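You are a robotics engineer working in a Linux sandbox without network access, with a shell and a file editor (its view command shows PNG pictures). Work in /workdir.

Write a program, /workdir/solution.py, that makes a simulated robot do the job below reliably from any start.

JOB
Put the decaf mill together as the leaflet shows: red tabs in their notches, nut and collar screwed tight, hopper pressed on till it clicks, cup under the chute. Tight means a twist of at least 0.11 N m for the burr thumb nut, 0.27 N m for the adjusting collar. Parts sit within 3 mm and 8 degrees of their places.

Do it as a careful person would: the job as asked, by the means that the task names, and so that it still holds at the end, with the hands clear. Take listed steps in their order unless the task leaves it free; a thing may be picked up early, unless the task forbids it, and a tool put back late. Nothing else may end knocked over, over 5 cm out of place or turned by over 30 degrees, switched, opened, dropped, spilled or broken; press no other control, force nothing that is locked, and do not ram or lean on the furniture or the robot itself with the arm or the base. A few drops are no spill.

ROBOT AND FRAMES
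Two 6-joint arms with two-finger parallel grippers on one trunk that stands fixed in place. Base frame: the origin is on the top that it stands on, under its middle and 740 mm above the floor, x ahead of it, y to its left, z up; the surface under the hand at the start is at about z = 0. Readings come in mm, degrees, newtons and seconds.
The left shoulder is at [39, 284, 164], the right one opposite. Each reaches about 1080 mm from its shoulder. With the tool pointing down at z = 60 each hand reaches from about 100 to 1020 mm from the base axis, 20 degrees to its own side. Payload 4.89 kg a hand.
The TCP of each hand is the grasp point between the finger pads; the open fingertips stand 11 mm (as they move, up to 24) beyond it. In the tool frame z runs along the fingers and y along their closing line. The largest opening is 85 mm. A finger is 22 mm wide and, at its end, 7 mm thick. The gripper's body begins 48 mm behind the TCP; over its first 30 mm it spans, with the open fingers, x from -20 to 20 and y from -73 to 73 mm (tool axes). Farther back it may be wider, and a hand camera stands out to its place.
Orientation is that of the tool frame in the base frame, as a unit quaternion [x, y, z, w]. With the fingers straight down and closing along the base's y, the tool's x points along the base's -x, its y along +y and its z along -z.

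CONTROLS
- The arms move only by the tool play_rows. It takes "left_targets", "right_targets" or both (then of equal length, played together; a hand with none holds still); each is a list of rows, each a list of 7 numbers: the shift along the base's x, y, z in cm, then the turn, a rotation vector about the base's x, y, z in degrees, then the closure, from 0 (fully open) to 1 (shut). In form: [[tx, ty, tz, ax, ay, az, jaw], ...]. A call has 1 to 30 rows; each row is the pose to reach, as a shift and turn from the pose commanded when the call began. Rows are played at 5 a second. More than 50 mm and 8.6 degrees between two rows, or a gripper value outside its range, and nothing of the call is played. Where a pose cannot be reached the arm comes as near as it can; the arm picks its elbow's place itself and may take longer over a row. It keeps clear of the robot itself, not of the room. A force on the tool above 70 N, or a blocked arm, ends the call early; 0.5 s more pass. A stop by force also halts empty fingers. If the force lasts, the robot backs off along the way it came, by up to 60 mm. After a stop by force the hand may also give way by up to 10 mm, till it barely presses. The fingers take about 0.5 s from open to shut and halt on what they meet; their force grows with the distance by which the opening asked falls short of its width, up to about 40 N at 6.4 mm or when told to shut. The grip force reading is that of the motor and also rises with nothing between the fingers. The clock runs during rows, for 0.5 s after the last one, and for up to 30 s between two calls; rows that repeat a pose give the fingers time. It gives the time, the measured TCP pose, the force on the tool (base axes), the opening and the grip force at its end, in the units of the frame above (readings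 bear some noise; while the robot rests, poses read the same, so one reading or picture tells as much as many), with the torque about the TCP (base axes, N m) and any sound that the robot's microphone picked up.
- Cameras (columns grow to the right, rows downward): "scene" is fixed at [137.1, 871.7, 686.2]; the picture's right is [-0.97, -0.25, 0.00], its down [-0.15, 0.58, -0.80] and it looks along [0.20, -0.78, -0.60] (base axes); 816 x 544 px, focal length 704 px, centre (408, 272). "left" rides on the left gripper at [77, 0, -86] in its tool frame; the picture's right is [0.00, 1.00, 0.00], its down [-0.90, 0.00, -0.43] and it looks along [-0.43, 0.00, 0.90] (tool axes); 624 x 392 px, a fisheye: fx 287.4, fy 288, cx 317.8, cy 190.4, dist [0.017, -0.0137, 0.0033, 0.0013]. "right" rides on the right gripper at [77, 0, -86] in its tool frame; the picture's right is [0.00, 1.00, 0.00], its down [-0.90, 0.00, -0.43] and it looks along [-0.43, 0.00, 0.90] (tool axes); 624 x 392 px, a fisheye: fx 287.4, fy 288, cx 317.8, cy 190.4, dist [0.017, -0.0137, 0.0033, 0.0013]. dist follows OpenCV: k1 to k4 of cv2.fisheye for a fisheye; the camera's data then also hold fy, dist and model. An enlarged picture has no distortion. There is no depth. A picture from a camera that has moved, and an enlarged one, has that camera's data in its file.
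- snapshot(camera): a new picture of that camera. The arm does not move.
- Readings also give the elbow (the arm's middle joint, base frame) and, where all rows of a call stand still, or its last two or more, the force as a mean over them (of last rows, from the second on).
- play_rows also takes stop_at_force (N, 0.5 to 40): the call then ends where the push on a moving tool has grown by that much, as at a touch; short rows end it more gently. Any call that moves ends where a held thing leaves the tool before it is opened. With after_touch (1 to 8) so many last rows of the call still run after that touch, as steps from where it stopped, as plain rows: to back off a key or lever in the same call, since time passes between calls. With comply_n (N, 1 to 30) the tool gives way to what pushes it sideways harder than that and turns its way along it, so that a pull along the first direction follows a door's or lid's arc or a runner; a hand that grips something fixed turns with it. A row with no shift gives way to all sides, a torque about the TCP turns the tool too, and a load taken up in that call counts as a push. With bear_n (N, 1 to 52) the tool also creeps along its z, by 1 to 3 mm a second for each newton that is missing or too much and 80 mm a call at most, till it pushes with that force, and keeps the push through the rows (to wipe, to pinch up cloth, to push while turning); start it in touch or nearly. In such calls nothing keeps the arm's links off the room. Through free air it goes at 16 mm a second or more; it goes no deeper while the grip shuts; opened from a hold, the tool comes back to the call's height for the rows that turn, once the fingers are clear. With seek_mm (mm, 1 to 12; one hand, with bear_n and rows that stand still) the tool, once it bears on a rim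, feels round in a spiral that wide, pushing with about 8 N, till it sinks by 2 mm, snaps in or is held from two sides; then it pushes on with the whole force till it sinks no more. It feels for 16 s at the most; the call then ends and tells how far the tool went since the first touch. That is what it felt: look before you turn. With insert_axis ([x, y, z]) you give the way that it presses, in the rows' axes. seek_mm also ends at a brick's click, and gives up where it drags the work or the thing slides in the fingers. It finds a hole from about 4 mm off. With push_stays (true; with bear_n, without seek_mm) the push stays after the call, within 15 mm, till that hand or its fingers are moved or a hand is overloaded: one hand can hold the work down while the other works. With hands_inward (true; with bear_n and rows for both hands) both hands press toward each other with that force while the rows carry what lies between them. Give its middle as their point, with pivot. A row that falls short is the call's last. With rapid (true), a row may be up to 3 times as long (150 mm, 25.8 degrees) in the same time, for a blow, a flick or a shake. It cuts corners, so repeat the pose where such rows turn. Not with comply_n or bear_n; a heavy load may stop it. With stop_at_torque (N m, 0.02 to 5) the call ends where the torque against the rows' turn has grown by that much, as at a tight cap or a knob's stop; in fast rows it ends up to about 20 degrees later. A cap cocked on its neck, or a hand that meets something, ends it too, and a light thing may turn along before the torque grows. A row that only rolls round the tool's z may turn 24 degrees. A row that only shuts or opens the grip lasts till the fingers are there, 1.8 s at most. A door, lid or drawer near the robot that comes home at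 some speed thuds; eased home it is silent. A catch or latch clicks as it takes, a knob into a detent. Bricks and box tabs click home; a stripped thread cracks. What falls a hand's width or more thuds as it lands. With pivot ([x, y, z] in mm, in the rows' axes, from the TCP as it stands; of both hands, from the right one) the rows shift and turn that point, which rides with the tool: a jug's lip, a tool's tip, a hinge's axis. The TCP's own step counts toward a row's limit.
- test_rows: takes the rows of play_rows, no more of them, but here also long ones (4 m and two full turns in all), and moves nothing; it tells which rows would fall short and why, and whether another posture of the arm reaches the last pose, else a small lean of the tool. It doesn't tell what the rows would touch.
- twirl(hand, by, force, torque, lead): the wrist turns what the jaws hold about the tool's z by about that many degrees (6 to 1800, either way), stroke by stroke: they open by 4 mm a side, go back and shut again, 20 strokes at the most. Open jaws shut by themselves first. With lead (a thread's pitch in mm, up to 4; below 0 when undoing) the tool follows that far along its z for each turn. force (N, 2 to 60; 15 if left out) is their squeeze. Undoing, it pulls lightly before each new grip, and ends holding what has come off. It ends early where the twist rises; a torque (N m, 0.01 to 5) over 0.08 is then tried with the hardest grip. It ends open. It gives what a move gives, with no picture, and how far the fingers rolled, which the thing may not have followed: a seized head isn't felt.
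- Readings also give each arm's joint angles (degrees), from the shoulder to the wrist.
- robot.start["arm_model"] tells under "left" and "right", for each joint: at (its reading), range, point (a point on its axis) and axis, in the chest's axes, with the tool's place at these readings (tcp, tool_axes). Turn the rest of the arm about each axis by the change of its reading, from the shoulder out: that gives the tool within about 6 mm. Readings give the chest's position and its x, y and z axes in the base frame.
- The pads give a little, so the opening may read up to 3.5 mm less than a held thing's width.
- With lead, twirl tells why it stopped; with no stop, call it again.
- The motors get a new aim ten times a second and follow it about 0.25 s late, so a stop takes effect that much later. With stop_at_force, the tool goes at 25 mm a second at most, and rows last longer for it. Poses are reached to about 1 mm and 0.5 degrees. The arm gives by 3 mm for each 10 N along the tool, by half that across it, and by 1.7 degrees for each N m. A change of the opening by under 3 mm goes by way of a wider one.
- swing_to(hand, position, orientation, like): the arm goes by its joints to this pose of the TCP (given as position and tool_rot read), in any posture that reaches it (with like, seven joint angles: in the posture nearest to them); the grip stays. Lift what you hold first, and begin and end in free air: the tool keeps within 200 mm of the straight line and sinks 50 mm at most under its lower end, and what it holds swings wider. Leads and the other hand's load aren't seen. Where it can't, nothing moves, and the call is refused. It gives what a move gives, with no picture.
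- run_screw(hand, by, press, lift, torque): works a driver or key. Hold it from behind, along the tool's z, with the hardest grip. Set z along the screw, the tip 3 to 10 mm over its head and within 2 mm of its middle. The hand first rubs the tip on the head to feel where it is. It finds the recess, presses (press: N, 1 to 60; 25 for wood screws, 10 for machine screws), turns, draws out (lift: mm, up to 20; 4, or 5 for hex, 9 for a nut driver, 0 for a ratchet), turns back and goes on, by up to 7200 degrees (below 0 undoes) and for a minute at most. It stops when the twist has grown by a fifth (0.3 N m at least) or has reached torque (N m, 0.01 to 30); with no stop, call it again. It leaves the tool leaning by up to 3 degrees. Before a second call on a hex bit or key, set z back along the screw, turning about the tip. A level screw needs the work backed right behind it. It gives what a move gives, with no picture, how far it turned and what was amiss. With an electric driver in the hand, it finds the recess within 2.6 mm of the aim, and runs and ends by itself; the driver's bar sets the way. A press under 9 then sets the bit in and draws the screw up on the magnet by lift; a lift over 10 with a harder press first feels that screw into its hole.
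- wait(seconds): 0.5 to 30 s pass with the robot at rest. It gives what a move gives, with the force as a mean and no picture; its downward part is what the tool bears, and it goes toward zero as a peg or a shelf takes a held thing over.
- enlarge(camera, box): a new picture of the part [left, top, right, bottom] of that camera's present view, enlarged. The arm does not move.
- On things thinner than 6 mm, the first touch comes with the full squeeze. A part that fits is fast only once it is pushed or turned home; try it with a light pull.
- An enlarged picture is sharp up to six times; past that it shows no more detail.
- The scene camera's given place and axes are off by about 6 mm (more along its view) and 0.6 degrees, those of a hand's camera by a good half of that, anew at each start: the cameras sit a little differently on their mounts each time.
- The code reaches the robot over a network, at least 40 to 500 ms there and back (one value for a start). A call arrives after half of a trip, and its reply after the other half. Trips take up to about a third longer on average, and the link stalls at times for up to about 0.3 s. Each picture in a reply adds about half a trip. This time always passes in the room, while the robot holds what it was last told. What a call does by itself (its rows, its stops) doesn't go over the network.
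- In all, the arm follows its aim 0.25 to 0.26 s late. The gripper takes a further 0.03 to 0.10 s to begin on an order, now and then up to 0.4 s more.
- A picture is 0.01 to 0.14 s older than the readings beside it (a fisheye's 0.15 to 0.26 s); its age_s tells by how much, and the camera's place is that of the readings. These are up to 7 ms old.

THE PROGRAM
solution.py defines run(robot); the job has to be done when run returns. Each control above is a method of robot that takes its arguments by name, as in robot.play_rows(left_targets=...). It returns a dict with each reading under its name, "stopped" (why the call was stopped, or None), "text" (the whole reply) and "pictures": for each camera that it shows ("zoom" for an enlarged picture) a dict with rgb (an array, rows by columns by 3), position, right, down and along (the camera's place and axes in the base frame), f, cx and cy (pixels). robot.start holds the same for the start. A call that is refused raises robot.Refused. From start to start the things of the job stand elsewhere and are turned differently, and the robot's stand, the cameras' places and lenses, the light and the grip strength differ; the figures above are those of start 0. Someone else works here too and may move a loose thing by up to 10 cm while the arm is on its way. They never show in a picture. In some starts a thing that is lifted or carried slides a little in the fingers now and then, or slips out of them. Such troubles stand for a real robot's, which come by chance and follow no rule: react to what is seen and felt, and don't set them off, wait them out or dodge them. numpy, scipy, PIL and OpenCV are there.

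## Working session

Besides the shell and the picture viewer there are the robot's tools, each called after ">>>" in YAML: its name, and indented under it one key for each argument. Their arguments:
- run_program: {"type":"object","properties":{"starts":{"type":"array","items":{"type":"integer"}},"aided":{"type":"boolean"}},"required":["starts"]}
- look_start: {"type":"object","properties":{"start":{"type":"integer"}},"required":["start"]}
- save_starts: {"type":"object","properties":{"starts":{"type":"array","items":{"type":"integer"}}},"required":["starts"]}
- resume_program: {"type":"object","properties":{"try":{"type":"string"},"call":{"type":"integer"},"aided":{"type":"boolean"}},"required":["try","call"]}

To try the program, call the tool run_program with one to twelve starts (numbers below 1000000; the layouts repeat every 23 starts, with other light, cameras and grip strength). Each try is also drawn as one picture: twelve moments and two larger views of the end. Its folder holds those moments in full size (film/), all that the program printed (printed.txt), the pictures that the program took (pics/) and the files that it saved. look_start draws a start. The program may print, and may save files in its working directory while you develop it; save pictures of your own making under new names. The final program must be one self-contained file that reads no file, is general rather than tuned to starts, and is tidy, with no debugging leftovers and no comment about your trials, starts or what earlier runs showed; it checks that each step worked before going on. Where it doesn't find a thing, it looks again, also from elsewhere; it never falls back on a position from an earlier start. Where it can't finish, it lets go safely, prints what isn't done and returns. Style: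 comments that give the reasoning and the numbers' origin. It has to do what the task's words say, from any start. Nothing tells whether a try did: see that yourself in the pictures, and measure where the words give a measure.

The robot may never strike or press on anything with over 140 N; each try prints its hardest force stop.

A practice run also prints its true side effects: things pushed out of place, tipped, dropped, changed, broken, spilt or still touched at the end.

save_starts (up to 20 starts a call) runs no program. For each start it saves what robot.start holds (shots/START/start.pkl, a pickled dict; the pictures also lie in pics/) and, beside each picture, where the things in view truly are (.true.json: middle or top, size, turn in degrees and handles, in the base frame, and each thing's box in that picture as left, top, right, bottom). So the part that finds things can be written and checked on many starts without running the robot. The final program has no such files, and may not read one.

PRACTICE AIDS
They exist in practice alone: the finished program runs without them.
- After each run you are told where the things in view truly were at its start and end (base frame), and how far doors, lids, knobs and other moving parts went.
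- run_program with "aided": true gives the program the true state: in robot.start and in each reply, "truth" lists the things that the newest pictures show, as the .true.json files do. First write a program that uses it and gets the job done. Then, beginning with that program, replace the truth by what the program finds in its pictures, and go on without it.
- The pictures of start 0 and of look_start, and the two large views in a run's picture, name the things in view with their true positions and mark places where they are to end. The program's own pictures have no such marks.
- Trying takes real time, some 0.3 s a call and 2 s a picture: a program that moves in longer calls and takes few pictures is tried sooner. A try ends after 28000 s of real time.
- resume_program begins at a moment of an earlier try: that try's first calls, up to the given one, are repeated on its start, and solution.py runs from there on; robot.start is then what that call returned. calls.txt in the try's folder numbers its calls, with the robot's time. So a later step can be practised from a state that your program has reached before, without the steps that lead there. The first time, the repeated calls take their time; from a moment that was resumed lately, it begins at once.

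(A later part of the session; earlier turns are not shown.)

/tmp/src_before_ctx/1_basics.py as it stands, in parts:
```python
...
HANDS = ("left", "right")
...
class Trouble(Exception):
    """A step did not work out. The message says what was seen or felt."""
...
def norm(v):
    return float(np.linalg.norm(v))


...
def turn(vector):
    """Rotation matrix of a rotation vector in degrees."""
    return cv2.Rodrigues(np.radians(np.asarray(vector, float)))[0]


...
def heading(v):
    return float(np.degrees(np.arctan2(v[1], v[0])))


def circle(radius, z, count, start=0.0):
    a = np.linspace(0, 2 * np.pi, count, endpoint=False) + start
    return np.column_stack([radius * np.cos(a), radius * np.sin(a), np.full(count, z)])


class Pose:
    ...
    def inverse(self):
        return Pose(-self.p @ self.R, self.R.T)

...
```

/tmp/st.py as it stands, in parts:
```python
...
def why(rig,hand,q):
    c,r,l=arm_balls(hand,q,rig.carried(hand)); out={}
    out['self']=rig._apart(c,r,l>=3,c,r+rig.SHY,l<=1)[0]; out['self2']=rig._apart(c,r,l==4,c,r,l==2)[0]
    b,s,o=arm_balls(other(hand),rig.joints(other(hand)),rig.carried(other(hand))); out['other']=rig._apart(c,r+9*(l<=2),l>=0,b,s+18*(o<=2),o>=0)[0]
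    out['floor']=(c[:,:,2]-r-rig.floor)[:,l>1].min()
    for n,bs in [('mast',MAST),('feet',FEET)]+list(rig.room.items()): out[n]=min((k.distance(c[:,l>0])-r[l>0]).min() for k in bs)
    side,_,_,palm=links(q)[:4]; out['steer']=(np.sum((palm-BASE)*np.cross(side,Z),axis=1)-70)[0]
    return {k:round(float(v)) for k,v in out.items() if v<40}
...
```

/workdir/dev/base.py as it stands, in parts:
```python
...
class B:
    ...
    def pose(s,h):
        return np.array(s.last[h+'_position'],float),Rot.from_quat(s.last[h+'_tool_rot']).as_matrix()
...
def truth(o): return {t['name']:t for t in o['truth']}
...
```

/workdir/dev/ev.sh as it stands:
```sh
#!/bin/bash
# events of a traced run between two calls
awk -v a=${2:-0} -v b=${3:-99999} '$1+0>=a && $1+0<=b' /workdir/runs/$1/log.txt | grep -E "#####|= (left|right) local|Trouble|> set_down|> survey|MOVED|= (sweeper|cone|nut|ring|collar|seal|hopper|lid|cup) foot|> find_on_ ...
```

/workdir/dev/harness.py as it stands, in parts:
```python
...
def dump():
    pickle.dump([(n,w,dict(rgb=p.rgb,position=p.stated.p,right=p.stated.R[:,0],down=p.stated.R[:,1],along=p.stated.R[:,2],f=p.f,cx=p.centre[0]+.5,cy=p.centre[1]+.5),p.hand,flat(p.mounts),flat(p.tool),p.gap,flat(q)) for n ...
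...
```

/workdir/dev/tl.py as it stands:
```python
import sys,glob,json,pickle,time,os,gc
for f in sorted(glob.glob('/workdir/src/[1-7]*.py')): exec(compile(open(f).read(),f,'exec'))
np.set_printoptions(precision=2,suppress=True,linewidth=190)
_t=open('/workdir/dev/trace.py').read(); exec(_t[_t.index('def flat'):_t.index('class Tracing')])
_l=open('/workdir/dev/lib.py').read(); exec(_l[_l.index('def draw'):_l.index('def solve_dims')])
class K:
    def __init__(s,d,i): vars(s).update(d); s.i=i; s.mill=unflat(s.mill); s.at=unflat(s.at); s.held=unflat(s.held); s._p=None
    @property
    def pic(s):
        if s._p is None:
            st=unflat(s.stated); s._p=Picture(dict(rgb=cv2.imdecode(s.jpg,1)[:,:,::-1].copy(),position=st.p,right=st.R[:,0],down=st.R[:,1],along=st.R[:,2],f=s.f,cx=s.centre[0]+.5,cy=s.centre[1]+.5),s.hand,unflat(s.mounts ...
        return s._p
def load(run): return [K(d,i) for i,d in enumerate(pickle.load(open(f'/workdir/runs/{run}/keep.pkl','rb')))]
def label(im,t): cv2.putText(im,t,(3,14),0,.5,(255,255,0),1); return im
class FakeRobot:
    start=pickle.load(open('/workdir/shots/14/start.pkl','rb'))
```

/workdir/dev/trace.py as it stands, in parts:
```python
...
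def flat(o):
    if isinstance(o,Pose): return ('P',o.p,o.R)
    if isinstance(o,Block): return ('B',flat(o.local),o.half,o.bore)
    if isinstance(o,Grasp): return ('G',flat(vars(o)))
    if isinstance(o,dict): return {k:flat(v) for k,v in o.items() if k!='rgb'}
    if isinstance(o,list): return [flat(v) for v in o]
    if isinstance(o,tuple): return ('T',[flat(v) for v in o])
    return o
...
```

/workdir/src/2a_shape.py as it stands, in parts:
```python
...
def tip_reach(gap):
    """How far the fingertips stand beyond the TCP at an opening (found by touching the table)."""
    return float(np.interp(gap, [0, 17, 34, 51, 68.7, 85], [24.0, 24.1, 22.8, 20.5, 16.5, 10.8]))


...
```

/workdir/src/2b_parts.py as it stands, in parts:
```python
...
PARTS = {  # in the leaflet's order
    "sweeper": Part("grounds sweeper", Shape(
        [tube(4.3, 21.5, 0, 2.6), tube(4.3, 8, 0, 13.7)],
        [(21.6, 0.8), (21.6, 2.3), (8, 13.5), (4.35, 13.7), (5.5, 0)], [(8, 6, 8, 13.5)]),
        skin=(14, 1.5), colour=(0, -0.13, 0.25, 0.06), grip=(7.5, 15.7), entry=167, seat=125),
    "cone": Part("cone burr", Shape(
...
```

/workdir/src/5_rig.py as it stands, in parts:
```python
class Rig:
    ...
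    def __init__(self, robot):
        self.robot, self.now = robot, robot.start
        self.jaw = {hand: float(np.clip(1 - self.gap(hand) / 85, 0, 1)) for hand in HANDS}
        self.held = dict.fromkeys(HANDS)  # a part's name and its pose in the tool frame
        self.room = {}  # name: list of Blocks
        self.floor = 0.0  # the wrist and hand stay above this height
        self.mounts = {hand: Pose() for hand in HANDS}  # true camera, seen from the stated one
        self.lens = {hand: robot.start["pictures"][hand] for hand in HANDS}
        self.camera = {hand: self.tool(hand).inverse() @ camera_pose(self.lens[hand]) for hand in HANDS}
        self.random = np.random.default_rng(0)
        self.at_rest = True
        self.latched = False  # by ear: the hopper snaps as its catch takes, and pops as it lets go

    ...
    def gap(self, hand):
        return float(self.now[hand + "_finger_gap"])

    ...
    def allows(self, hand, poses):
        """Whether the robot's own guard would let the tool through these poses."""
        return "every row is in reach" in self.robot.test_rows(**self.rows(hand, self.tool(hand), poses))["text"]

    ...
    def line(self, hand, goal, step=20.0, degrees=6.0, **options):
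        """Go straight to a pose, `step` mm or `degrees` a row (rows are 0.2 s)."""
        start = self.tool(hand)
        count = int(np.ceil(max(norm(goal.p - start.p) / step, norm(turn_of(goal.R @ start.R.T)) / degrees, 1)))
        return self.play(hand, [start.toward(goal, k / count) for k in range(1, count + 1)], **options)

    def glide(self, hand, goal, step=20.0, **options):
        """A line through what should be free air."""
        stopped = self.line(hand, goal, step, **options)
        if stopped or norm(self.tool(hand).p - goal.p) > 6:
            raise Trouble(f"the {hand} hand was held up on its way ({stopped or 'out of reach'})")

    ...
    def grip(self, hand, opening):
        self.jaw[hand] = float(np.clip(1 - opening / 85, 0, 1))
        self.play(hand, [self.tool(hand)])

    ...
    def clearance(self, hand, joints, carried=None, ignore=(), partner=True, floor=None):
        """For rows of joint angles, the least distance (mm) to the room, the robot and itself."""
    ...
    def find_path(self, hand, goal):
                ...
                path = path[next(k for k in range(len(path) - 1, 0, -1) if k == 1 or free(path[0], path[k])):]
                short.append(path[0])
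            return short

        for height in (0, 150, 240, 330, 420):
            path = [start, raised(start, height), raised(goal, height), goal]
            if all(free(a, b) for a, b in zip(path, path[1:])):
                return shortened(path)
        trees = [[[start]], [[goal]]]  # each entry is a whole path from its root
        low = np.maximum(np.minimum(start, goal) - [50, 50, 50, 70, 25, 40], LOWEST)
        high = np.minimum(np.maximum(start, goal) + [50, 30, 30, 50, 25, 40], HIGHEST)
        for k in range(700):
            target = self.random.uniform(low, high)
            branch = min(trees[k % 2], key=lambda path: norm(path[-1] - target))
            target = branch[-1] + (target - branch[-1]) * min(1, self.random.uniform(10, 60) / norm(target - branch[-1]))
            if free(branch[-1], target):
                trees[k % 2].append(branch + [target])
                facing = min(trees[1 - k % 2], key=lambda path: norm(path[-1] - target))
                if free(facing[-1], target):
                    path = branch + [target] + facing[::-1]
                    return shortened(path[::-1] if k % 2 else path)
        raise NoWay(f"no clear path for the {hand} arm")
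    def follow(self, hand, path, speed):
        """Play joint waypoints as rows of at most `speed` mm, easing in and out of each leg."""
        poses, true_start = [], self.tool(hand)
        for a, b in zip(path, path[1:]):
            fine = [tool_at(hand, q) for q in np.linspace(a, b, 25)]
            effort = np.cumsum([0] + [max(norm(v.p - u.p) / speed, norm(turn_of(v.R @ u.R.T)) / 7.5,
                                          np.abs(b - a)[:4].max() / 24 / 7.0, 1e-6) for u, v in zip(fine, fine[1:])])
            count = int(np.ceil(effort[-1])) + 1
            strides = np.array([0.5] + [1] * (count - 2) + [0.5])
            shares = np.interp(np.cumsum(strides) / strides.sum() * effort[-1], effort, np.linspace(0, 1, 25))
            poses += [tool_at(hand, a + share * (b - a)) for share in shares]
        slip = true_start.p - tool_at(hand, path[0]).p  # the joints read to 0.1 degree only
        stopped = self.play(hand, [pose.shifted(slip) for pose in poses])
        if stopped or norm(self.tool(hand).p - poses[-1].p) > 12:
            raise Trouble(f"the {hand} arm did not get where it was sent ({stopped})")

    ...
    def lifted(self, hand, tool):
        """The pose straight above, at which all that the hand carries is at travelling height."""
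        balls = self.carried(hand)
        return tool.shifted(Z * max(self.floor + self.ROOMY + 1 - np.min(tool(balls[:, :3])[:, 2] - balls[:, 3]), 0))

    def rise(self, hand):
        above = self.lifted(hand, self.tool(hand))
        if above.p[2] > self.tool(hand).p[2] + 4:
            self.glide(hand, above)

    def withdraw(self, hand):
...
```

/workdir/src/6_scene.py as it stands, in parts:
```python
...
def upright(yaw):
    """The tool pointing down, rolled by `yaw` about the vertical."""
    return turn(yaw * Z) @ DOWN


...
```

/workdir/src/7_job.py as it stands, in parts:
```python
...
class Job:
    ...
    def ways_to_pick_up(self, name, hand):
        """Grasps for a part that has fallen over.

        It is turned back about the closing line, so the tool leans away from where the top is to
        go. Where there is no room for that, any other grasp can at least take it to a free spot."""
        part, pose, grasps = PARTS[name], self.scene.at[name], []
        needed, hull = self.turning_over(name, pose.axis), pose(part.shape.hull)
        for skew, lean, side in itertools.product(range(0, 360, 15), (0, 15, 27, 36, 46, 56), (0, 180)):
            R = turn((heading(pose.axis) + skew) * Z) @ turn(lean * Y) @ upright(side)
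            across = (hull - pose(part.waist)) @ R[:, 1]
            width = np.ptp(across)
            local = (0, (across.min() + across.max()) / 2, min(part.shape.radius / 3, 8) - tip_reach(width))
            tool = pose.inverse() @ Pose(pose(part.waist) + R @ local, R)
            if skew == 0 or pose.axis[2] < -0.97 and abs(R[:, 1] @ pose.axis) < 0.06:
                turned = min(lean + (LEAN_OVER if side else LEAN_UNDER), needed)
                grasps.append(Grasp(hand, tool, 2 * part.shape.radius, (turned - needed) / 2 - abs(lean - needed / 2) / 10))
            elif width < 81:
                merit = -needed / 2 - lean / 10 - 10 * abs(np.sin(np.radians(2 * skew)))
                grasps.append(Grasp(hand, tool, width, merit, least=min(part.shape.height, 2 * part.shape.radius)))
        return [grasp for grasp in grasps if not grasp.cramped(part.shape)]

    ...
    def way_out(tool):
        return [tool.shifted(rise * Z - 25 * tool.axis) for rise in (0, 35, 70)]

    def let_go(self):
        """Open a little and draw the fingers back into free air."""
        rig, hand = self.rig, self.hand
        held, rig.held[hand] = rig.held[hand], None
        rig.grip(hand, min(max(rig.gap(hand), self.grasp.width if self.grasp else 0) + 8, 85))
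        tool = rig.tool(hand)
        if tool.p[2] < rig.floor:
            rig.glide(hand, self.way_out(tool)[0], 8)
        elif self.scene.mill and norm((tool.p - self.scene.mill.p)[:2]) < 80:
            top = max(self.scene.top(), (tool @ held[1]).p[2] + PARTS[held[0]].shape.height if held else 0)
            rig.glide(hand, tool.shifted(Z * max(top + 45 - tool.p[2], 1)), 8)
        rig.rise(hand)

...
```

```bash
cd /workdir; cat dev/par.sh; nproc; grep -l tones dev/*.py /tmp/*.py; ls dev/ex | sed -E 's/_[0-9]+\.pkl//; s/_start[0-9]+//' | sort | uniq -c; cat src/2a_shape.py
```

```text
#!/bin/bash
# par.sh script glob [args]: two halves in parallel
export OMP_NUM_THREADS=1 OPENBLAS_NUM_THREADS=1; s=$1; g=$2; shift 2
python3 $s "$g" 0/2 "$@" > /tmp/o0 2>&1 & python3 $s "$g" 1/2 "$@" > /tmp/o1 2>&1; wait; cat /tmp/o0 /tmp/o1 | cut -c1-190
2
dev/ex.py
/tmp/a.py
     52 examine_028
    192 examine_029
    325 examine_030
    370 examine_031
      2 find_on_mill_028
     29 find_on_mill_029
     67 find_on_mill_030
     39 find_on_mill_031
      8 survey_028
     46 survey_029
    119 survey_030
    117 survey_031
# ---------------------------------------------------------------------------------------------
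# Shapes. All sizes are in mm, measured on enlarged pictures of the parts; z = 0 is the foot.
# ---------------------------------------------------------------------------------------------

class Shape:
    """Turned sections, plus straight edges and boxes, with the edges that they show to an eye.

    sections: outlines of (radius, z) corners, which hide what lies behind them
    rims:     circles (radius, z) that show as edges
    walls:    (radius, z, radius, z) of cylinders and cones whose outline shows
    lines:    straight edges, as two points;  boxes: (low corner, high corner), which hide too"""

    GRID = 0.25

    def __init__(self, sections=(), rims=(), walls=(), lines=(), boxes=()):
        self.sections, self.rims, self.walls = list(sections), list(rims), list(walls)
        self.lines, self.boxes = list(lines), [np.array(b, float) for b in boxes]
        self.corners = np.array([c for s in self.sections for c in s] + self.rims or [(0, 0)], float)
        self.radius, self.height = self.corners.max(axis=0)
        self.hull = np.vstack([circle(radius, z, 24) for radius, z in self.corners])
        # The least share of its edges that a true match shows; clear plastic has faint ones.
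        self.clear = 0.35 if self.sections or self.lines else 0.17
        solid = np.zeros((int(self.height / self.GRID) + 6, int(self.radius / self.GRID) + 4), np.uint8)
        for section in self.sections:
            cv2.fillPoly(solid, [np.round(np.array(section) / self.GRID + [0, 2]).astype(np.int32)], 1)
        self.solid = cv2.erode(solid, np.ones((5, 5), np.uint8)) > 0  # so that no edge hides itself
        points, tangents, numbers = [], [], []
        for number, (radius, z) in enumerate(self.rims):
            points.append(circle(radius, z, int(24 + 2 * radius), start=number))
            tangents.append(np.cross(Z, points[-1]) / radius)
            numbers += [number] * len(points[-1])
        for number, ends in enumerate(self.lines, len(self.rims)):
            points.append(self._along(*np.array(ends, float)))
            tangents.append(np.tile(unit(np.subtract(ends[1], ends[0])), (len(points[-1]), 1)))
            numbers += [number] * len(points[-1])
        self.fixed = np.vstack(points), np.vstack(tangents), np.array(numbers, int)
        self.span = np.linalg.norm(self.fixed[0] - Z * self.height / 2, axis=1).max()

    @staticmethod
    def _along(a, b):
        count = int(np.clip(norm(b - a) / 2, 3, 24))
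        return a + (b - a) * (np.arange(count)[:, None] + 0.5) / count

    def hides(self, points, eye):
        """Which points (in the shape's frame) lie behind the shape."""
        hidden = hidden_by(self.boxes, points, eye)
        if self.sections and len(points):
            rays = unit(eye - points)
            # March along each ray through the ball that holds the sections.
            low = min(z for section in self.sections for _, z in section)
            middle, size = Z * (low + self.height) / 2, np.hypot(self.radius, (self.height - low) / 2)
            nearest = np.sum((middle - points) * rays, axis=1)
            way = np.maximum(nearest - size, 0.4)[:, None] + np.arange(0, 2 * size, 0.9)
            x, y, z = (points[:, k, None] + way * rays[:, k, None] for k in range(3))
            rows = np.clip(z / self.GRID + 2.5, 0, self.solid.shape[0] - 1).astype(int)
            columns = np.minimum(np.hypot(x, y) / self.GRID + 0.5, self.solid.shape[1] - 1).astype(int)
            hidden |= self.solid[rows, columns].any(axis=1)
        return hidden

    def edges(self, eye, most=9999):
        """Points, tangents and edge numbers of all that an eye (in the shape's frame) sees."""
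        points, tangents, numbers = ([part] for part in self.fixed)
        out, bearing = np.hypot(eye[0], eye[1]) + 1e-6, np.arctan2(eye[1], eye[0])
        for number, (r0, z0, r1, z1) in enumerate(self.walls, len(self.rims) + len(self.lines)):
            # A cone's outline is where the ray from the eye touches it.
            cosine = (r0 + (r1 - r0) / (z1 - z0) * (eye[2] - z0)) / out
            for a in bearing + np.arccos(cosine) * np.array([-1, 1]) if abs(cosine) < 0.95 else ():
                radial = np.array([np.cos(a), np.sin(a), 0])
                ends = r0 * radial + z0 * Z, r1 * radial + z1 * Z
                points.append(self._along(*ends))
                tangents.append(np.tile(unit(ends[1] - ends[0]), (len(points[-1]), 1)))
                numbers.append(np.full(len(points[-1]), number))
        total = sum(map(len, numbers))
        some = np.linspace(0, total - 1, min(total, most)).astype(int)
        points, tangents, numbers = np.vstack(points)[some], np.vstack(tangents)[some], np.concatenate(numbers)[some]
        endways = np.abs(np.sum(unit(eye - points) * tangents, axis=1)) > 0.97
        keep = ~self.hides(points, eye) & ~endways
        return points[keep], tangents[keep], numbers[keep]

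    def resting(self, axis):
        """Its pose when it lies on z = 0 with its axis this way and its middle over the origin."""
        radii, heights = self.corners.T
        lowest = np.min(heights * axis[2] - radii * np.hypot(axis[0], axis[1]))
        return Pose([*(-axis[:2] * self.height / 2), -lowest], swing(Z, axis))


def tip_reach(gap):
    """How far the fingertips stand beyond the TCP at an opening (found by touching the table)."""
    return float(np.interp(gap, [0, 17, 34, 51, 68.7, 85], [24.0, 24.1, 22.8, 20.5, 16.5, 10.8]))


def finger_boxes(gap):
    """The pads, their backs, the links and the palm, in the tool frame, a little too large."""
    tip, inner = tip_reach(gap), gap / 2
    boxes = [((-20, -40, -80), (20, 40, -46))]
    for side in (-1, 1):
        for half, y0, y1, z0, z1 in ((11.5, inner - 0.3, inner + 8, tip - 39, tip + 0.7),
                                     (9, inner, inner + 14, tip - 45, tip - 5),
                                     (20, min(inner, inner / 2 + 7), inner + 32, -48, tip - 36),
                                     (20, min(inner, 14), inner + 32, -60, -48)):
            boxes.append(((-half, min(side * y0, side * y1), z0), (half, max(side * y0, side * y1), z1)))
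    return np.array(boxes, float)
```

```bash
cd /workdir; cat /tmp/a.py | head -40; cat dev/sub.py; cat dev/sx.py; grep -n "numbers\|number" src/3_vision.py src/3b_search.py
```

```text
exec(open('/workdir/dev/sv.py').read().split("if __name__")[0])
T={}
for f in sorted(glob.glob('/workdir/dev/ex/survey_*.pkl')):
    run='_'.join(os.path.basename(f).split('_')[-3:-1])
    if run in T: continue
    ks=[K(d,0) for d in pickle.load(open(f,'rb'))['pics']]
    bare=grid((290,0,0),(300,450),12)
    Scene.matches=lambda *a:[]
    if ks[0].mill is None:
        m=pickle.load(open(sorted(glob.glob(f'/workdir/dev/ex/examine_{run}_*'))[0],'rb'))['pics'][0]
        for k in ks: k.mill=unflat(m['mill']); k.mounts=m['mounts']
    sc,_=replay(ks,'nut',False,False); T[run]=sc.table_tone
pickle.dump(T,open('/workdir/dev/tones.pkl','wb')); print(len(T))
def sub(path,*pairs):
    s=open(path).read()
    for a,b in pairs:
        assert s.count(a)==1,(path,a,s.count(a))
        s=s.replace(a,b)
    open(path,'w').write(s)
def between(path,a,b):
    s=open(path).read(); i=s.index(a); return s[i:s.index(b,i)] if b else s[i:]
# replay fallen surveys offline: sx.py 'glob' k/n [names]
exec(open('/workdir/dev/sv.py').read().split("if __name__")[0])
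if os.environ.get('OLD'): exec(open(os.environ['OLD']).read())
def first_of(f):
    ks=[K(d,0) for d in pickle.load(open(glob.glob(f[:f.rindex('_')]+'_0.pkl')[0],'rb'))['pics'][:8]]
    class R:
        i=0
        def open_wide(s,*a): pass
        def travel(s,*a): pass
        def enlarge(s,h,b): s.k=ks[s.i]; s.i+=1; return s.k.pic
        def joints(s,h): return s.k.joints[h]
    sc=Scene.__new__(Scene); sc.rig=R(); return sc.overview((0,0,0))
i,n=map(int,sys.argv[2].split('/')); cnt={}; todo=[]; seen=set()
for f in sorted(glob.glob('/workdir/dev/ex/'+sys.argv[1]+'.pkl')):
    c=pickle.load(open(f,'rb')); name=c['args'][0]
    if len(c['pics'])<8 or sys.argv[3:] and name not in sys.argv[3:]: continue
    t=c['pics'][7]['truth'].get(name); d=c['pics'][0]
    if not t or d['mill'] is None or t['centre'][2]>100: continue
    if t['tilt']<35 and not os.environ.get('STAND'): continue
    key=(f.split('_')[-2],name,tuple(np.round(np.array(t['centre'])/8)),tuple(np.round(d['tool'][1]/20)))
    if key not in seen: seen.add(key); todo.append(f)
if os.environ.get('ONLY'): todo=[f for f in todo if any(f.endswith(o+'.pkl') for o in os.environ['ONLY'].split())]
for f in todo[i::n]:
    c=pickle.load(open(f,'rb')); name=c['args'][0]; ks=[K(d,0) for d in c['pics'][:8]]; t=ks[-1].truth[name]; t0=time.time(); S=[]
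    _al=Scene.allot
    def allot(s,m): S[:]=[x for x in m if x[0]==name]; return _al(s,m)
    Scene.allot=allot; sc,ch=replay(ks,name,True,False,first_of(f)); Scene.allot=_al
    e=[norm((p(PARTS[name].waist)-t['centre'])[:2]) for p in ch]; rank=next((k for k,x in enumerate(e) if x<PARTS[name].shape.span*.6+6),None)
    good=[s for _,s,p in S if norm((p(PARTS[name].waist)-t['centre'])[:2])<PARTS[name].shape.span*.6+6]; bad=[s for _,s,p in S if s not in good]
    cnt[rank]=cnt.get(rank,0)+1
    print(os.path.basename(f)[7:-4],name,t['centre'],t['tilt'],'rank',rank,'of',len(ch),'' if rank is None else 'tilt %.0f err %s'%(angle(ch[rank].axis,Z),(ch[rank](PARTS[name].middle)-t['centre']).round()),'good %.2f bad %.2f'%(max(good+[0]),max(bad+[0])),'%.0fs'%(time.time()-t0),flush=True)
print(cnt)
src/3_vision.py:93:    """The shape's edge points that the picture shows: places, pixel normals, edge numbers."""
src/3_vision.py:95:    points, tangents, numbers = shape.edges(pose.inverse()(eye))
src/3_vision.py:102:    return points, along[:, ::-1] * [1, -1], numbers[keep]
src/3_vision.py:113:        points, self.normals, self.numbers = visible_edges(picture, shape, pose, covers)
src/3b_search.py:54:    """Places on a level grid, up to `reach` (one number, or one for x and one for y) from the middle."""
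```

```bash
cd /workdir; cp -r src /tmp/src_031; cp /tmp/a.py dev/mktones.py; (python3 dev/mktones.py; ALL=1 dev/par.sh dev/ex.py 'examine_03[01]*' nut sweeper hopper > /tmp/ex_all.txt) > /tmp/bg.txt 2>&1 &
cat src/3_vision.py src/3b_search.py
```

```text
# ---------------------------------------------------------------------------------------------
# Seeing: the edges of a shape are laid over enlarged pictures and moved till they match.
# ---------------------------------------------------------------------------------------------

def camera_pose(data):
    axes = np.column_stack([data["right"], data["down"], data["along"]])
    return Pose(data["position"], Rotation.from_matrix(axes).as_matrix())


class Picture:
    """An enlarged picture of a hand camera: a plain pinhole view."""

    def __init__(self, data, hand, mounts, tool, gap):
        self.hand, self.mounts, self.tool, self.gap = hand, mounts, tool, gap
        self.stated = camera_pose(data)
        self.f = data["f"]
        self.centre = np.array([data["cx"], data["cy"]]) - 0.5  # array indices count pixel middles
        self.rgb = np.asarray(data["rgb"])[..., :3]
        self.size = np.array(self.rgb.shape[1::-1])
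        self.open = np.ones(self.rgb.shape[:2], np.uint8)  # 0 where known things block the view
        self.shed()

    def shed(self):
        """Drop what has been worked out from it, which takes ten times its own memory."""
        self._slopes, self.fields = (None, None), {}

    def blank(self, points):
        """Leave out of searches the part of the picture that these points span."""
        pixels, depth = self.project(points)
        if np.any(depth > 20):
            cv2.fillConvexPoly(self.open, cv2.convexHull(np.clip(pixels[depth > 20], -9000, 9000).astype(np.int32)), 0)
        self.shed()

    @property
    def eye(self):
        return self.stated @ self.mounts[self.hand]

    def project(self, points):
        """Pixels and depths of points of the base frame."""
        q = self.eye.inverse()(points)
        depth = np.maximum(q[..., 2], 1.0)
        return self.centre + self.f * q[..., :2] / depth[..., None], depth

    def shows(self, points, margin=4):
        pixels, depth = self.project(points)
        inside = (depth > 30) & np.all((pixels > margin) & (pixels < self.size - margin), axis=-1)
        local = self.tool.inverse()
        return inside & ~hidden_by(finger_boxes(self.gap), local(points), local(self.eye.p))

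    def colours(self, points):
        return sample(self.rgb, self.project(points)[0]).astype(float)

    def slopes(self, sigma):
        """Gradients (x and y of each colour), scaled so that a clean edge reads as its step.

        They are of the logarithm, so that edges count alike on black and on white parts and in
        any light; the 25 added keeps the grain of the darkest pixels from counting."""
        soft = cv2.GaussianBlur(np.log(self.rgb.astype(np.float32) + 25), (0, 0), sigma)
        return [cv2.Sobel(soft, -1, 1 - k, k, scale=np.hypot(sigma, 1.0) * np.sqrt(2 * np.pi) / 8) for k in (0, 1)]

    def contrast(self, pixels, normals, blur):
        """How strong an edge runs square to `normals` at `pixels`; slanting ones count less."""
        sigma = 2 ** (round(2 * np.log2(max(blur, 1.0))) / 2)
        if self._slopes[0] != sigma:  # they are large: keep one set, as integers
            self._slopes = sigma, [(4096 * slope).astype(np.int16) for slope in self.slopes(sigma)]
        gx, gy = (sample(slope, pixels) / np.float32(4096) for slope in self._slopes[1])
        nx, ny = (normals[..., k, None].astype(np.float32) for k in (0, 1))
        across = np.sqrt(np.mean((gx * nx + gy * ny) ** 2, axis=-1))
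        along = np.sqrt(np.mean((gy * nx - gx * ny) ** 2, axis=-1))
        return np.maximum(across - 0.7 * along, 0)


def sample(image, pixels):
    flat = np.asarray(pixels, np.float32).reshape(-1, 2)
    rows = np.resize(flat, (-(-len(flat) // 512) or 1, 512, 2))  # remap wants a 2-D map
    values = cv2.remap(image, rows, None, cv2.INTER_LINEAR, borderMode=cv2.BORDER_REPLICATE)
    return values.reshape(-1, *image.shape[2:])[:len(flat)].reshape(np.shape(pixels)[:-1] + image.shape[2:])


def hidden_by(boxes, points, eye):
    """Which points have one of the boxes (low corner, high corner) between them and the eye."""
    hidden = np.zeros(np.shape(points)[:-1], bool)
    rays = eye - points
    rays = np.where(np.abs(rays) < 1e-6, 1e-6, rays)
    for low, high in boxes:
        a, b = (low - points) / rays, (high - points) / rays
        enter, leave = np.minimum(a, b).max(axis=-1), np.maximum(a, b).min(axis=-1)
        hidden |= (leave > np.maximum(enter, 0)) & (enter < 1)
    return hidden


def visible_edges(picture, shape, pose, covers=()):
    """The shape's edge points that the picture shows: places, pixel normals, edge numbers."""
    eye = picture.eye.p
    points, tangents, numbers = shape.edges(pose.inverse()(eye))
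    points, tangents = pose(points), tangents @ pose.R.T
    keep = picture.shows(points)
    for cover, place in covers:
        keep &= ~cover.hides(place.inverse()(points), place.inverse()(eye))
    points, tangents = points[keep], tangents[keep]
    along = unit(picture.project(points + 0.1 * tangents)[0] - picture.project(points)[0])
    return points, along[:, ::-1] * [1, -1], numbers[keep]


FAINT = 0.06  # an edge of this contrast (6 % in brightness) counts half


class Match:
    """For each visible edge point of a shape, the three best picture edges within `reach` mm."""

    def __init__(self, picture, shape, pose, reach, covers=()):
        self.picture, self.sure = picture, False
        points, self.normals, self.numbers = visible_edges(picture, shape, pose, covers)
        self.local = pose.inverse()(points)
        self.pixels, depth = picture.project(points)
        self.grain = float(np.mean(depth)) / picture.f if len(depth) else 1.0  # mm a pixel
        span = max(reach / self.grain, 2.5)
        steps = np.linspace(-span, span, 21)
        across = self.normals[:, None]
        strength = np.zeros((0, len(steps)))
        if len(points):
            strength = picture.contrast(self.pixels[:, None] + steps[:, None] * across, across, span / 7)
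        before, here, after = strength[:, :-2], strength[:, 1:-1], strength[:, 2:]
        peaks = np.where((here > before) & (here >= after), here, 0)
        between = 0.5 * (after - before) / np.maximum(2 * here - before - after, 1e-6)
        places = steps[1:-1] + np.clip(between, -1, 1) * (steps[1] - steps[0])
        best = np.argsort(-peaks, axis=1)[:, :3]
        peaks = np.take_along_axis(peaks, best, 1)
        self.offsets = np.take_along_axis(places, best, 1)
        self.trust = peaks ** 2 / (peaks ** 2 + FAINT ** 2) * np.sqrt(peaks / (peaks[:, :1] + 1e-6))

    def misfit(self, pose, slack):
        """Each point's way (mm) to its likeliest edge, the weight of that, and how it moves."""
        points = pose(self.local)
        pixels, depth = self.picture.project(points)
        moved = np.sum((pixels - self.pixels) * self.normals, axis=1)
        gaps = (self.offsets - moved[:, None]) * self.grain
        width = np.inf if self.sure else max(slack, 0.8 * self.grain)
        weights = self.trust * np.exp(-0.5 * (gaps / width) ** 2)
        rows, best = np.arange(len(gaps)), weights.argmax(axis=1)
        outward = np.sum((pixels - self.picture.centre) * self.normals, axis=1) / self.picture.f
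        slope = np.column_stack([self.normals, -outward]) @ self.picture.eye.R.T
        slope *= (self.grain * self.picture.f / depth)[:, None]
        return gaps[rows, best], weights[rows, best], points, slope

    def settled(self, pose):
        """Keep only the edges that `pose` matches, and hold to them however the pose changes."""
        gaps, weights, points, _ = self.misfit(pose, 0.2)
        self.pixels, self.sure = self.picture.project(points)[0], True
        self.offsets, self.trust = gaps[:, None] / self.grain, weights[:, None]
        return self


class Fit:
    """A fitted pose, and the share of the shape's edges that the pictures bear out."""

    def __init__(self, shape, pose, matches):
        self.pose, self.matches = pose, matches
        shares = np.concatenate([m.misfit(pose, 0.25)[1] for m in matches])
        self.support = float(shares.sum() / (len(shares) + 5))
        self.merit = float(np.sum(shares - 1.15 * shape.clear))  # to rank poses by: missing edges cost


def improve(matches, pose, prior, spread, slack, with_mount=False):
    """One Gauss-Newton step. `spread` is how far the pose may be off `prior` beforehand: mm along
    its own x, y, z, then degrees about them. With `with_mount` the camera's mount is fitted too;
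    the task says that it is off by some 3 mm, more along the view, and 0.35 degrees."""
    mounts, hand = matches[0].picture.mounts, matches[0].picture.hand
    stiffness = 1 / np.array([*spread, 2.5, 2.5, 6, 0.35, 0.35, 0.35], float) ** 2
    off = [(pose.p - prior.p) @ pose.R, turn_of(prior.R.T @ pose.R), mounts[hand].p, turn_of(mounts[hand].R)]
    normal, pull = np.diag(stiffness), -stiffness * np.concatenate(off)
    for match in matches:
        gaps, weights, points, slope = match.misfit(pose, slack)
        rows = np.hstack([sign * way @ frame.R for frame, sign in ((pose, 1), (match.picture.eye, -with_mount))
                          for way in (slope, np.radians(np.cross(points - frame.p, slope)))])
        # Neighbouring points err alike: a picture is worth about 60 independent ones.
        weights = weights * min(1, 60 / max(len(gaps), 1)) / max(slack, match.grain) ** 2
        normal += rows.T @ (rows * weights[:, None])
        pull += rows.T @ (gaps * weights)
    step = np.linalg.solve(normal, pull)
    if with_mount:
        mounts[hand] = mounts[hand] @ Pose(step[6:9], turn(step[9:]))
    return pose @ Pose(step[:3], turn(step[3:6]))


def fit(pictures, shape, pose, spread, reaches=(2.4, 1.2, 0.6), covers=(), prior=None):
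    """Robust least squares from `pose`, searching ever nearer to the edges."""
    prior = prior or pose
    for reach in reaches:
        matches = [Match(p, shape, pose, reach, covers) for p in pictures]
        for slack in reach * np.array([0.6, 0.5, 0.4, 0.3, 0.3]):
            pose = improve(matches, pose, prior, spread, slack)
    return Fit(shape, pose, matches)


NO_EDGE = np.array([128, 128, 0], np.float32)  # fields are kept as bytes: 127 times the value, plus this


def edge_field(picture, blur):
    """Edge directions as doubled-angle vectors of length 0 to 1, spread over `blur` pixels, and
    a third layer that is 0 where the view is blocked. Clutter cancels out in such a field."""
    level = int(round(2 * np.log2(max(blur, 1.5))))
    if 0 not in picture.fields:
        gx, gy = picture.slopes(1.4)
        strength = np.mean(gx * gx + gy * gy, axis=-1, keepdims=True) + FAINT ** 2
        sharp = np.dstack([np.mean(gx * gx - gy * gy, axis=-1), np.mean(2 * gx * gy, axis=-1)]) / strength
        picture.fields[0] = sharp.astype(np.float16)
    if level not in picture.fields:
        sigma, open_ = 2 ** (level / 2), picture.open[..., None].astype(np.float32)
        field = cv2.GaussianBlur(picture.fields[0] * open_, (0, 0), sigma) * np.float32(np.hypot(1, sigma / 1.5))
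        field /= np.sqrt(0.5 + np.sum(field ** 2, axis=-1, keepdims=True))
        picture.fields[level] = np.round(127 * np.dstack([field * open_, open_]) + NO_EDGE).astype(np.uint8)
    return picture.fields[level]


def scan(pictures, shape, R, places, slack):
    """How well (-1 to 1) the pictures bear out the shape, turned by R, at each of many places."""
    total, seen = np.zeros((2, len(places)))
    tiles = (places[:, :2] - places[:, :2].min(axis=0)) // 170 @ [1, 100]
    for picture in pictures:
        eye = picture.eye
        pixels, depths = picture.project(places + R[:, 2] * shape.height / 2)
        spare = 0.7 * shape.span * picture.f / depths[:, None]
        in_view = np.all((pixels > -spare) & (pixels < picture.size + spare), axis=1) & (depths > 60)
        for tile in np.unique(tiles[in_view]):  # within a tile the shape looks much the same
            here = np.flatnonzero(in_view & (tiles == tile))
            pose = eye.inverse() @ Pose(places[here].mean(axis=0), R)  # in the camera's frame
            points, tangents, _ = shape.edges(pose.inverse().p, 72)
            if len(points) < 8:
                continue
            points, tangents = pose(points), tangents @ pose.R.T
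            tx, ty = unit(tangents[:, :2] * points[:, 2:] - points[:, :2] * tangents[:, 2:]).T
            shifts = (eye.inverse()(places[here]) - pose.p).astype(np.float32)
            x, y, z = (shifts[:, k, None] + points[:, k].astype(np.float32) for k in range(3))
            scale, centre = np.float32(picture.f) / np.maximum(z, 30), picture.centre.astype(np.float32)
            field = edge_field(picture, slack * picture.f / np.median(depths[in_view]))
            read = cv2.remap(field, x * scale + centre[0], y * scale + centre[1], cv2.INTER_LINEAR,
                             borderValue=NO_EDGE.tolist())
            weights = np.zeros((len(points), 3, 2), np.float32)
            weights[:, 0, 0], weights[:, 1, 0], weights[:, 2, 1] = ty * ty - tx * tx, -2 * tx * ty, 1
            sums = read.reshape(len(here), -1).astype(np.float32) @ weights.reshape(-1, 2) - NO_EDGE @ weights.sum(axis=0)
            sums /= 127 * len(points)
            total[here] += sums[:, 0]
            seen[here] += sums[:, 1]
    return total / (seen + 0.4)  # what is hardly in view cannot score high


def grid(middle, reach, step):
    """Places on a level grid, up to `reach` (one number, or one for x and one for y) from the middle."""
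    xs, ys = (step * np.arange(-(r // step), r // step + 1) for r in np.broadcast_to(reach, 2))
    return np.array([(x, y, 0) for x in xs for y in ys], float) + middle


def directions(tilts, apart):
    """Unit vectors at these angles from the vertical, some `apart` degrees from each other."""
    return [axis for tilt in np.radians(tilts)
            for axis in circle(np.sin(tilt), np.cos(tilt), max(round(360 * np.sin(tilt) / apart), 1))]


def spun(yaws):
    return [Pose(R=turn(yaw * Z)) for yaw in yaws]


def best_places(pictures, shape, stances, places, slack, count=1, apart=20, bonus=None):
    """Scores and poses of the best matches of a shape, put in each stance (a pose) at each place.

    They are `apart` in mm, a right angle between the axes counting as 40 mm; `bonus` adds to a score."""
    stances, scores, spots, found = list(stances), [], [], []
    for stance in stances:
        edges = scan(pictures, shape, stance.R, places + stance.p, slack)
        top = np.argsort(-edges)[:len(places) // 30 + 5]
        scores.append(edges[top] + (bonus(stance.R, places[top] + stance.p) if bonus else 0))
        spots.append(places[top])
    scores, spots, axes = np.array(scores), np.array(spots), np.array([[28 * stance.axis] for stance in stances])
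    while len(found) < count and scores.max() > -9:
        row, k = np.unravel_index(scores.argmax(), scores.shape)
        found.append((float(scores[row, k]), stances[row].shifted(spots[row, k])))
        scores[np.hypot(np.linalg.norm((spots - spots[row, k])[..., :2], axis=-1),
                        np.linalg.norm(axes - axes[row], axis=-1)) < apart] = -9
    return found


def pin_down(pictures, shape, pose, covers):
    """From a match that is some 2 mm and 7 degrees off to a close fit."""
    middle = pose(Z * shape.height / 2)
    stances = [pose.turned(pose.R @ swing(Z, axis) @ pose.R.T, middle) for axis in directions((0, 3.5, 7), 3.6)]
    cube = np.vstack([grid(z * Z, 2.1, 1) for z in (-1.5, 0, 1.5)])
    return fit(pictures, shape, best_places(pictures, shape, stances, cube, 0.65)[0][1], [2, 2, 2, 5, 5, 0.01],
               covers=covers)


def tone(rgb):
    """Lightness and warmth (red against blue), as logarithms: a camera's cast only shifts them."""
    logs = np.log(np.asarray(rgb, np.float32) + 25)
    return np.stack([logs.mean(axis=-1), logs[..., 0] - logs[..., 2]], axis=-1)
```

```bash
cd /workdir; cat > /tmp/e1.py <<'E'
import sys; sys.path.insert(0,'dev'); from sub import *
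sub('src/5_rig.py',
("""        self.random = np.random.default_rng(0)
""","""        self.random = np.random.default_rng(0)
        self.trail = {hand: [] for hand in HANDS}  # the waypoints that each arm has passed
"""),
("""        trees = [[[start]], [[goal]]]  # each entry is a whole path from its root
""","""        trees = [[[start]], [[goal]]]  # each entry is a whole path from its root
        for waypoint in self.trail[hand][:-9:-1]:  # out of a tight place, the way that it came may be the only one
            if self.clearance(hand, np.linspace(trees[0][-1][-1], waypoint, 90)).min() < min(near_ends[0], 4):
                break
            trees[0].append(trees[0][-1] + [waypoint])
"""),
("""        poses, true_start = [], self.tool(hand)
""","""        poses, true_start = [], self.tool(hand)
        self.trail[hand] += path
"""),
("""        above = self.lifted(hand, self.tool(hand))
        if above.p[2] > self.tool(hand).p[2] + 4:
            self.glide(hand, above)
""","""        \"\"\"Go up to travelling height, or as far as the robot's guard allows.\"\"\"
        above = self.lifted(hand, self.tool(hand))
        if above.p[2] > self.tool(hand).p[2] + 4 and self.line(hand, above):
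            raise Trouble(f"the {hand} hand was held up on its way up")
"""))
sub('src/7_job.py',
("""        rig.grip(hand, min(max(rig.gap(hand), self.grasp.width if self.grasp else 0) + 8, 85))
        tool = rig.tool(hand)
        if tool.p[2] < rig.floor:
            rig.glide(hand, self.way_out(tool)[0], 8)
""","""        rig.grip(hand, min(max(rig.gap(hand), self.grasp.width if self.grasp else 0) + 8, 85))
        tool = rig.tool(hand)
        if tool.p[2] < rig.floor:
            rig.line(hand, self.way_out(tool)[0], 8)
"""),
("""        for skew, lean, side in itertools.product(range(0, 360, 15), (0, 15, 27, 36, 46, 56), (0, 180)):
            R = turn((heading(pose.axis) + skew) * Z) @ turn(lean * Y) @ upright(side)
            across = (hull - pose(part.waist)) @ R[:, 1]
            width = np.ptp(across)
            local = (0, (across.min() + across.max()) / 2, min(part.shape.radius / 3, 8) - tip_reach(width))
""","""        for skew, lean, side in itertools.product(range(0, 360, 15), (0, 15, 27, 36, 46, 56), (0, 180)):
            R = turn((heading(pose.axis) + skew) * Z) @ turn(lean * Y) @ upright(side)
            across = (hull - pose(part.waist)) @ R[:, 1]
            width = np.ptp(across)
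            # Leaning pads reach a low waist with their lower side.
            aside = 6 * np.sign(R[2, 0]) * (lean > 20 and pose(part.waist)[2] < 26)
            local = (aside, (across.min() + across.max()) / 2, min(part.shape.radius / 3, 8) - tip_reach(width))
"""))
# edge numbers are not used any more
sub('src/2a_shape.py',
("""        points, tangents, numbers = [], [], []
        for number, (radius, z) in enumerate(self.rims):
            points.append(circle(radius, z, int(24 + 2 * radius), start=number))
            tangents.append(np.cross(Z, points[-1]) / radius)
            numbers += [number] * len(points[-1])
        for number, ends in enumerate(self.lines, len(self.rims)):
""","""        points, tangents = [], []
        for number, (radius, z) in enumerate(self.rims):
            points.append(circle(radius, z, int(24 + 2 * radius), start=number))
            tangents.append(np.cross(Z, points[-1]) / radius)
        for ends in self.lines:
"""),
("""            numbers += [number] * len(points[-1])
        self.fixed = np.vstack(points), np.vstack(tangents), np.array(numbers, int)
""","""        self.fixed = np.vstack(points), np.vstack(tangents)
"""),
("""        \"\"\"Points, tangents and edge numbers of all that an eye (in the shape's frame) sees.\"\"\"
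        points, tangents, numbers = ([part] for part in self.fixed)
""","""        \"\"\"Points and tangents of all the edges that an eye (in the shape's frame) sees.\"\"\"
        points, tangents = ([part] for part in self.fixed)
"""),
("for number, (r0, z0, r1, z1) in enumerate(self.walls, len(self.rims) + len(self.lines)):","for r0, z0, r1, z1 in self.walls:"),
("""                numbers.append(np.full(len(points[-1]), number))
        total = sum(map(len, numbers))
""","""        total = sum(map(len, points))
"""),
("points, tangents, numbers = np.vstack(points)[some], np.vstack(tangents)[some], np.concatenate(numbers)[some]","points, tangents = np.vstack(points)[some], np.vstack(tangents)[some]"),
("return points[keep], tangents[keep], numbers[keep]","return points[keep], tangents[keep]"))
sub('src/3_vision.py',
("shows: places, pixel normals, edge numbers.","shows: their places and their normals in pixels."),
("points, tangents, numbers = shape.edges","points, tangents = shape.edges"),
("[1, -1], numbers[keep]","[1, -1]"),
("points, self.normals, self.numbers = ","points, self.normals = "),
)
sub('src/3b_search.py',("points, tangents, _ = shape.edges","points, tangents = shape.edges"))
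E
sleep 120; cat /tmp/bg.txt; pgrep -f dev/ex.py; grep -n "visible_edges\|\.edges(" dev/lib.py
```

```text
(no output)
```

```bash
cd /workdir; sleep 60; cat /tmp/bg.txt; ps aux | grep -E "mktones|ex.py" | head; grep -n "visible_edges\|edges(" dev/lib.py; cat src/1_basics.py | sed -n 1,99p
```

```text
agent    11376  0.0  0.0   4324  2672 ?        S    09:03   0:00 grep -E mktones|ex.py
import contextlib
import itertools
import re

import cv2
import numpy as np
from scipy.spatial.transform import Rotation

HANDS = ("left", "right")
X, Y, Z = np.eye(3)
DOWN = np.diag([-1.0, 1.0, -1.0])  # fingers down, closing along y, camera on the robot's side


class Trouble(Exception):
    """A step did not work out. The message says what was seen or felt."""


class NoWay(Trouble):
    """No clear path was found; nothing has moved."""


def other(hand):
    return HANDS[hand == "left"]


def norm(v):
    return float(np.linalg.norm(v))


def unit(v):
    return np.asarray(v, float) / (np.linalg.norm(v, axis=-1, keepdims=True) + 1e-12)


def turn(vector):
    """Rotation matrix of a rotation vector in degrees."""
    return cv2.Rodrigues(np.radians(np.asarray(vector, float)))[0]


def turn_of(matrix):
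    """Rotation vector, in degrees, of a rotation matrix."""
    return Rotation.from_matrix(matrix).as_rotvec(degrees=True)


def swing(a, b):
    """The shortest rotation that takes direction a to direction b."""
    a, b = unit(a), unit(b)
    axis = np.cross(a, b)
    if norm(axis) < 1e-9:
        return np.eye(3) if a @ b > 0 else turn(180 * unit(np.cross(a, [0.3, 0.5, 0.8])))
    return turn(unit(axis) * np.degrees(np.arctan2(norm(axis), a @ b)))


def angle(a, b):
    return float(np.degrees(np.arccos(np.clip(unit(a) @ unit(b), -1, 1))))


def wrap(degrees, period=360):
    return (degrees + period / 2) % period - period / 2


def heading(v):
    return float(np.degrees(np.arctan2(v[1], v[0])))


def circle(radius, z, count, start=0.0):
    a = np.linspace(0, 2 * np.pi, count, endpoint=False) + start
    return np.column_stack([radius * np.cos(a), radius * np.sin(a), np.full(count, z)])


class Pose:
    """A rigid placement: `a @ b` chains two, `a(points)` maps points."""

    def __init__(self, p=(0, 0, 0), R=None):
        self.p = np.array(p, float)
        self.R = np.eye(3) if R is None else np.array(R, float)

    def __matmul__(self, inner):
        return Pose(self(inner.p), self.R @ inner.R)

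    def __call__(self, points):
        return np.asarray(points, float) @ self.R.T + self.p

    def inverse(self):
        return Pose(-self.p @ self.R, self.R.T)

    def shifted(self, by):
        return Pose(self.p + by, self.R)

    def turned(self, rotation, about):
        return Pose(about + rotation @ (self.p - about), rotation @ self.R)

    def toward(self, goal, share):
        return Pose(self.p + share * (goal.p - self.p), turn(share * turn_of(goal.R @ self.R.T)) @ self.R)

    @property
    def axis(self):
        return self.R[:, 2]
```

```bash
cd /workdir; python3 /tmp/e1.py; cat > /tmp/h1.py <<'E'
exec(open('/tmp/st.py').read().split("if __name__")[0])
ks=load('031_start92')
ex=[k for k in ks if k.part=='hopper' and k.why.endswith('examine') and 'hopper' in k.at and norm(k.at['hopper'](PARTS['hopper'].middle)-k.truth['hopper']['centre'])<6 and k.truth['hopper']['tilt']==70]
print([(k.i,k.n) for k in ex])
k=ex[0]; print(k.truth['hopper'],k.mill.p,heading(k.mill.R[:,0]),{n:p.p for n,p in k.at.items()},k.at['hopper'].axis, k.mill.inverse()(k.at['hopper'](PARTS['hopper'].middle)), k.mill.R.T@k.at['hopper'].axis)
cv2.imwrite('view/a.png',np.hstack([q.pic.rgb[:,:,::-1] for q in ex[:2]]))
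pickle.dump((flat(k.at),k.joints),open('/tmp/h1.pkl','wb'))
E
python3 /tmp/h1.py; dev/ev.sh 031_start92 400 700 170 | grep -v survey | head -40
```

```text
[(112, 487), (113, 490), (122, 511), (123, 514), (132, 535), (133, 538), (134, 541), (135, 544), (152, 590), (153, 593), (195, 706), (196, 709), (205, 730), (206, 733), (207, 736), (208, 739), (221, 771), (222, 774), (255, 865), (256, 868), (265, 889), (266, 892), (275, 913), (276, 916), (294, 964), (295, 967)]
{'name': 'small hopper', 'centre': [316.0, -115.0, 44.0], 'size': [77.0, 77.0, 72.0], 'yaw': 116.0, 'tilt': 70, 'foot_top_z': [-18.0, 106.0], 'n': 487} [358.13   2.5    0.  ] 178.16612160542695 {'lid': array([538., -98.,   0.]), 'cup': array([ 360., -170.,    8.]), 'hopper': array([341.56, -92.06,  32.57])} [-0.71 -0.61  0.34] [ 38.38 117.79  44.83] [0.69 0.63 0.34]
 400 974.3 = seal foot [ 221.9 -145.4 8. ] tilt 0.0 err [-0.1 0.6 -0.5] truetilt 0 age 0 sup 0.68 
 426 1009.4 ##### lies hopper ([480.0, -249.0, 41.0], 14) seen tilt 10
 426 1009.4 = right local [ 0. 0. 62.7] lean 0 merit 2.0 
 432 1019.5 = hopper foot [ 471.1 -249.2 6.5] tilt 14.0 err [-0.2 -0.2 0.3] truetilt 14 age 0 sup 0.39 
 432 1019.5 = right local [ 0. 0. 62.7] lean 0 merit 7.0 
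 438 1038.6 = hopper foot [ 471.1 -249.2 6.4] tilt 14.0 err [-0.2 -0.2 0.2] truetilt 14 age 0 sup 0.48 
 447 1053.0 ##### DROP hopper mill [-22.2 53.8 210.6]
 450 1056.3 > set_down
 474 1091.7 chances [([341.6, -92.1, 32.6]), ([387.1, 40.6, 10.5])]
 484 1148.5 !! Trouble the small hopper is not where it was
 490 1169.6 = hopper foot [342.6 -94. 31.7] tilt 70.1 err [-0.2 0.5 -0.1] truetilt 70 age 0 sup 0.27 
 490 1169.6 ##### lies hopper ([316.0, -115.0, 44.0], 70) seen tilt 70
 490 1169.6 !! Trouble no hand can get at it
 508 1196.2 chances [([341.6, -92.1, 32.6]), ([385.7, 33.9, 14.8])]
 514 1235.8 = hopper foot [342.7 -93.9 32.1] tilt 70.1 err [-0. 0.5 0.3] truetilt 70 age 0 sup 0.26 
 514 1235.8 ##### lies hopper ([316.0, -115.0, 44.0], 70) seen tilt 70
 514 1235.8 !! Trouble no hand can get at it
 532 1259.5 chances [([341.6, -92.1, 32.6]), ([396. , 36.7, 22.8])]
 538 1299.2 = hopper foot [342.8 -93.9 31.8] tilt 70.3 err [ 0. 0.6 -0.1] truetilt 70 age 0 sup 0.22 
 544 1315.3 = hopper foot [342.7 -94. 31.8] tilt 70.2 err [-0.1 0.5 -0.1] truetilt 70 age 0 sup 0.22 
 557 1366.6 !! Trouble the small hopper is not where it was
 557 1366.6 > find_on_mill hopper
 564 1391.4 = hopper foot [395. -9.1 260.9] tilt 147.4 err [ 59.6 105.9 186.7] truetilt 70 age 0 sup 0.20 
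 571 1410.9 !! Trouble the small hopper is not where it was
 587 1435.2 chances [([339.6, -90.1, 32.6]), ([396. , 38.7, 14.8]), ([400.6, -41.1, 26.9])]
 593 1475.4 = hopper foot [342.4 -94. 31.9] tilt 70.2 err [-0.3 0.4 0. ] truetilt 70 age 0 sup 0.22 
 606 1523.9 !! Trouble the small hopper is not where it was
 616 1568.9 > find_on_mill hopper
 641 1629.9 chances [([ 314.2, -120. , 4.5]), ([120.7, 374.7, 20.9])]
 647 1669.2 = hopper foot [342.7 -93.9 31.7] tilt 70.0 err [-0. 0.6 -0.1] truetilt 70 age 0 sup 0.29 
 653 1689.3 !! Trouble the small hopper is not where it was
 653 1689.3 > find_on_mill hopper
 661 1711.1 !! Trouble the small hopper is nowhere to be seen
 679 1735.4 chances [([ 300.9, -112.6, 4.5]), ([385.7, 33.9, 14.8])]
 685 1775.1 = hopper foot [342.6 -93.9 31.7] tilt 70.1 err [-0.1 0.6 -0.1] truetilt 70 age 0 sup 0.29 
 685 1775.1 ##### lies hopper ([316.0, -115.0, 44.0], 70) seen tilt 70
 685 1775.1 !! Trouble no hand can get at it
```

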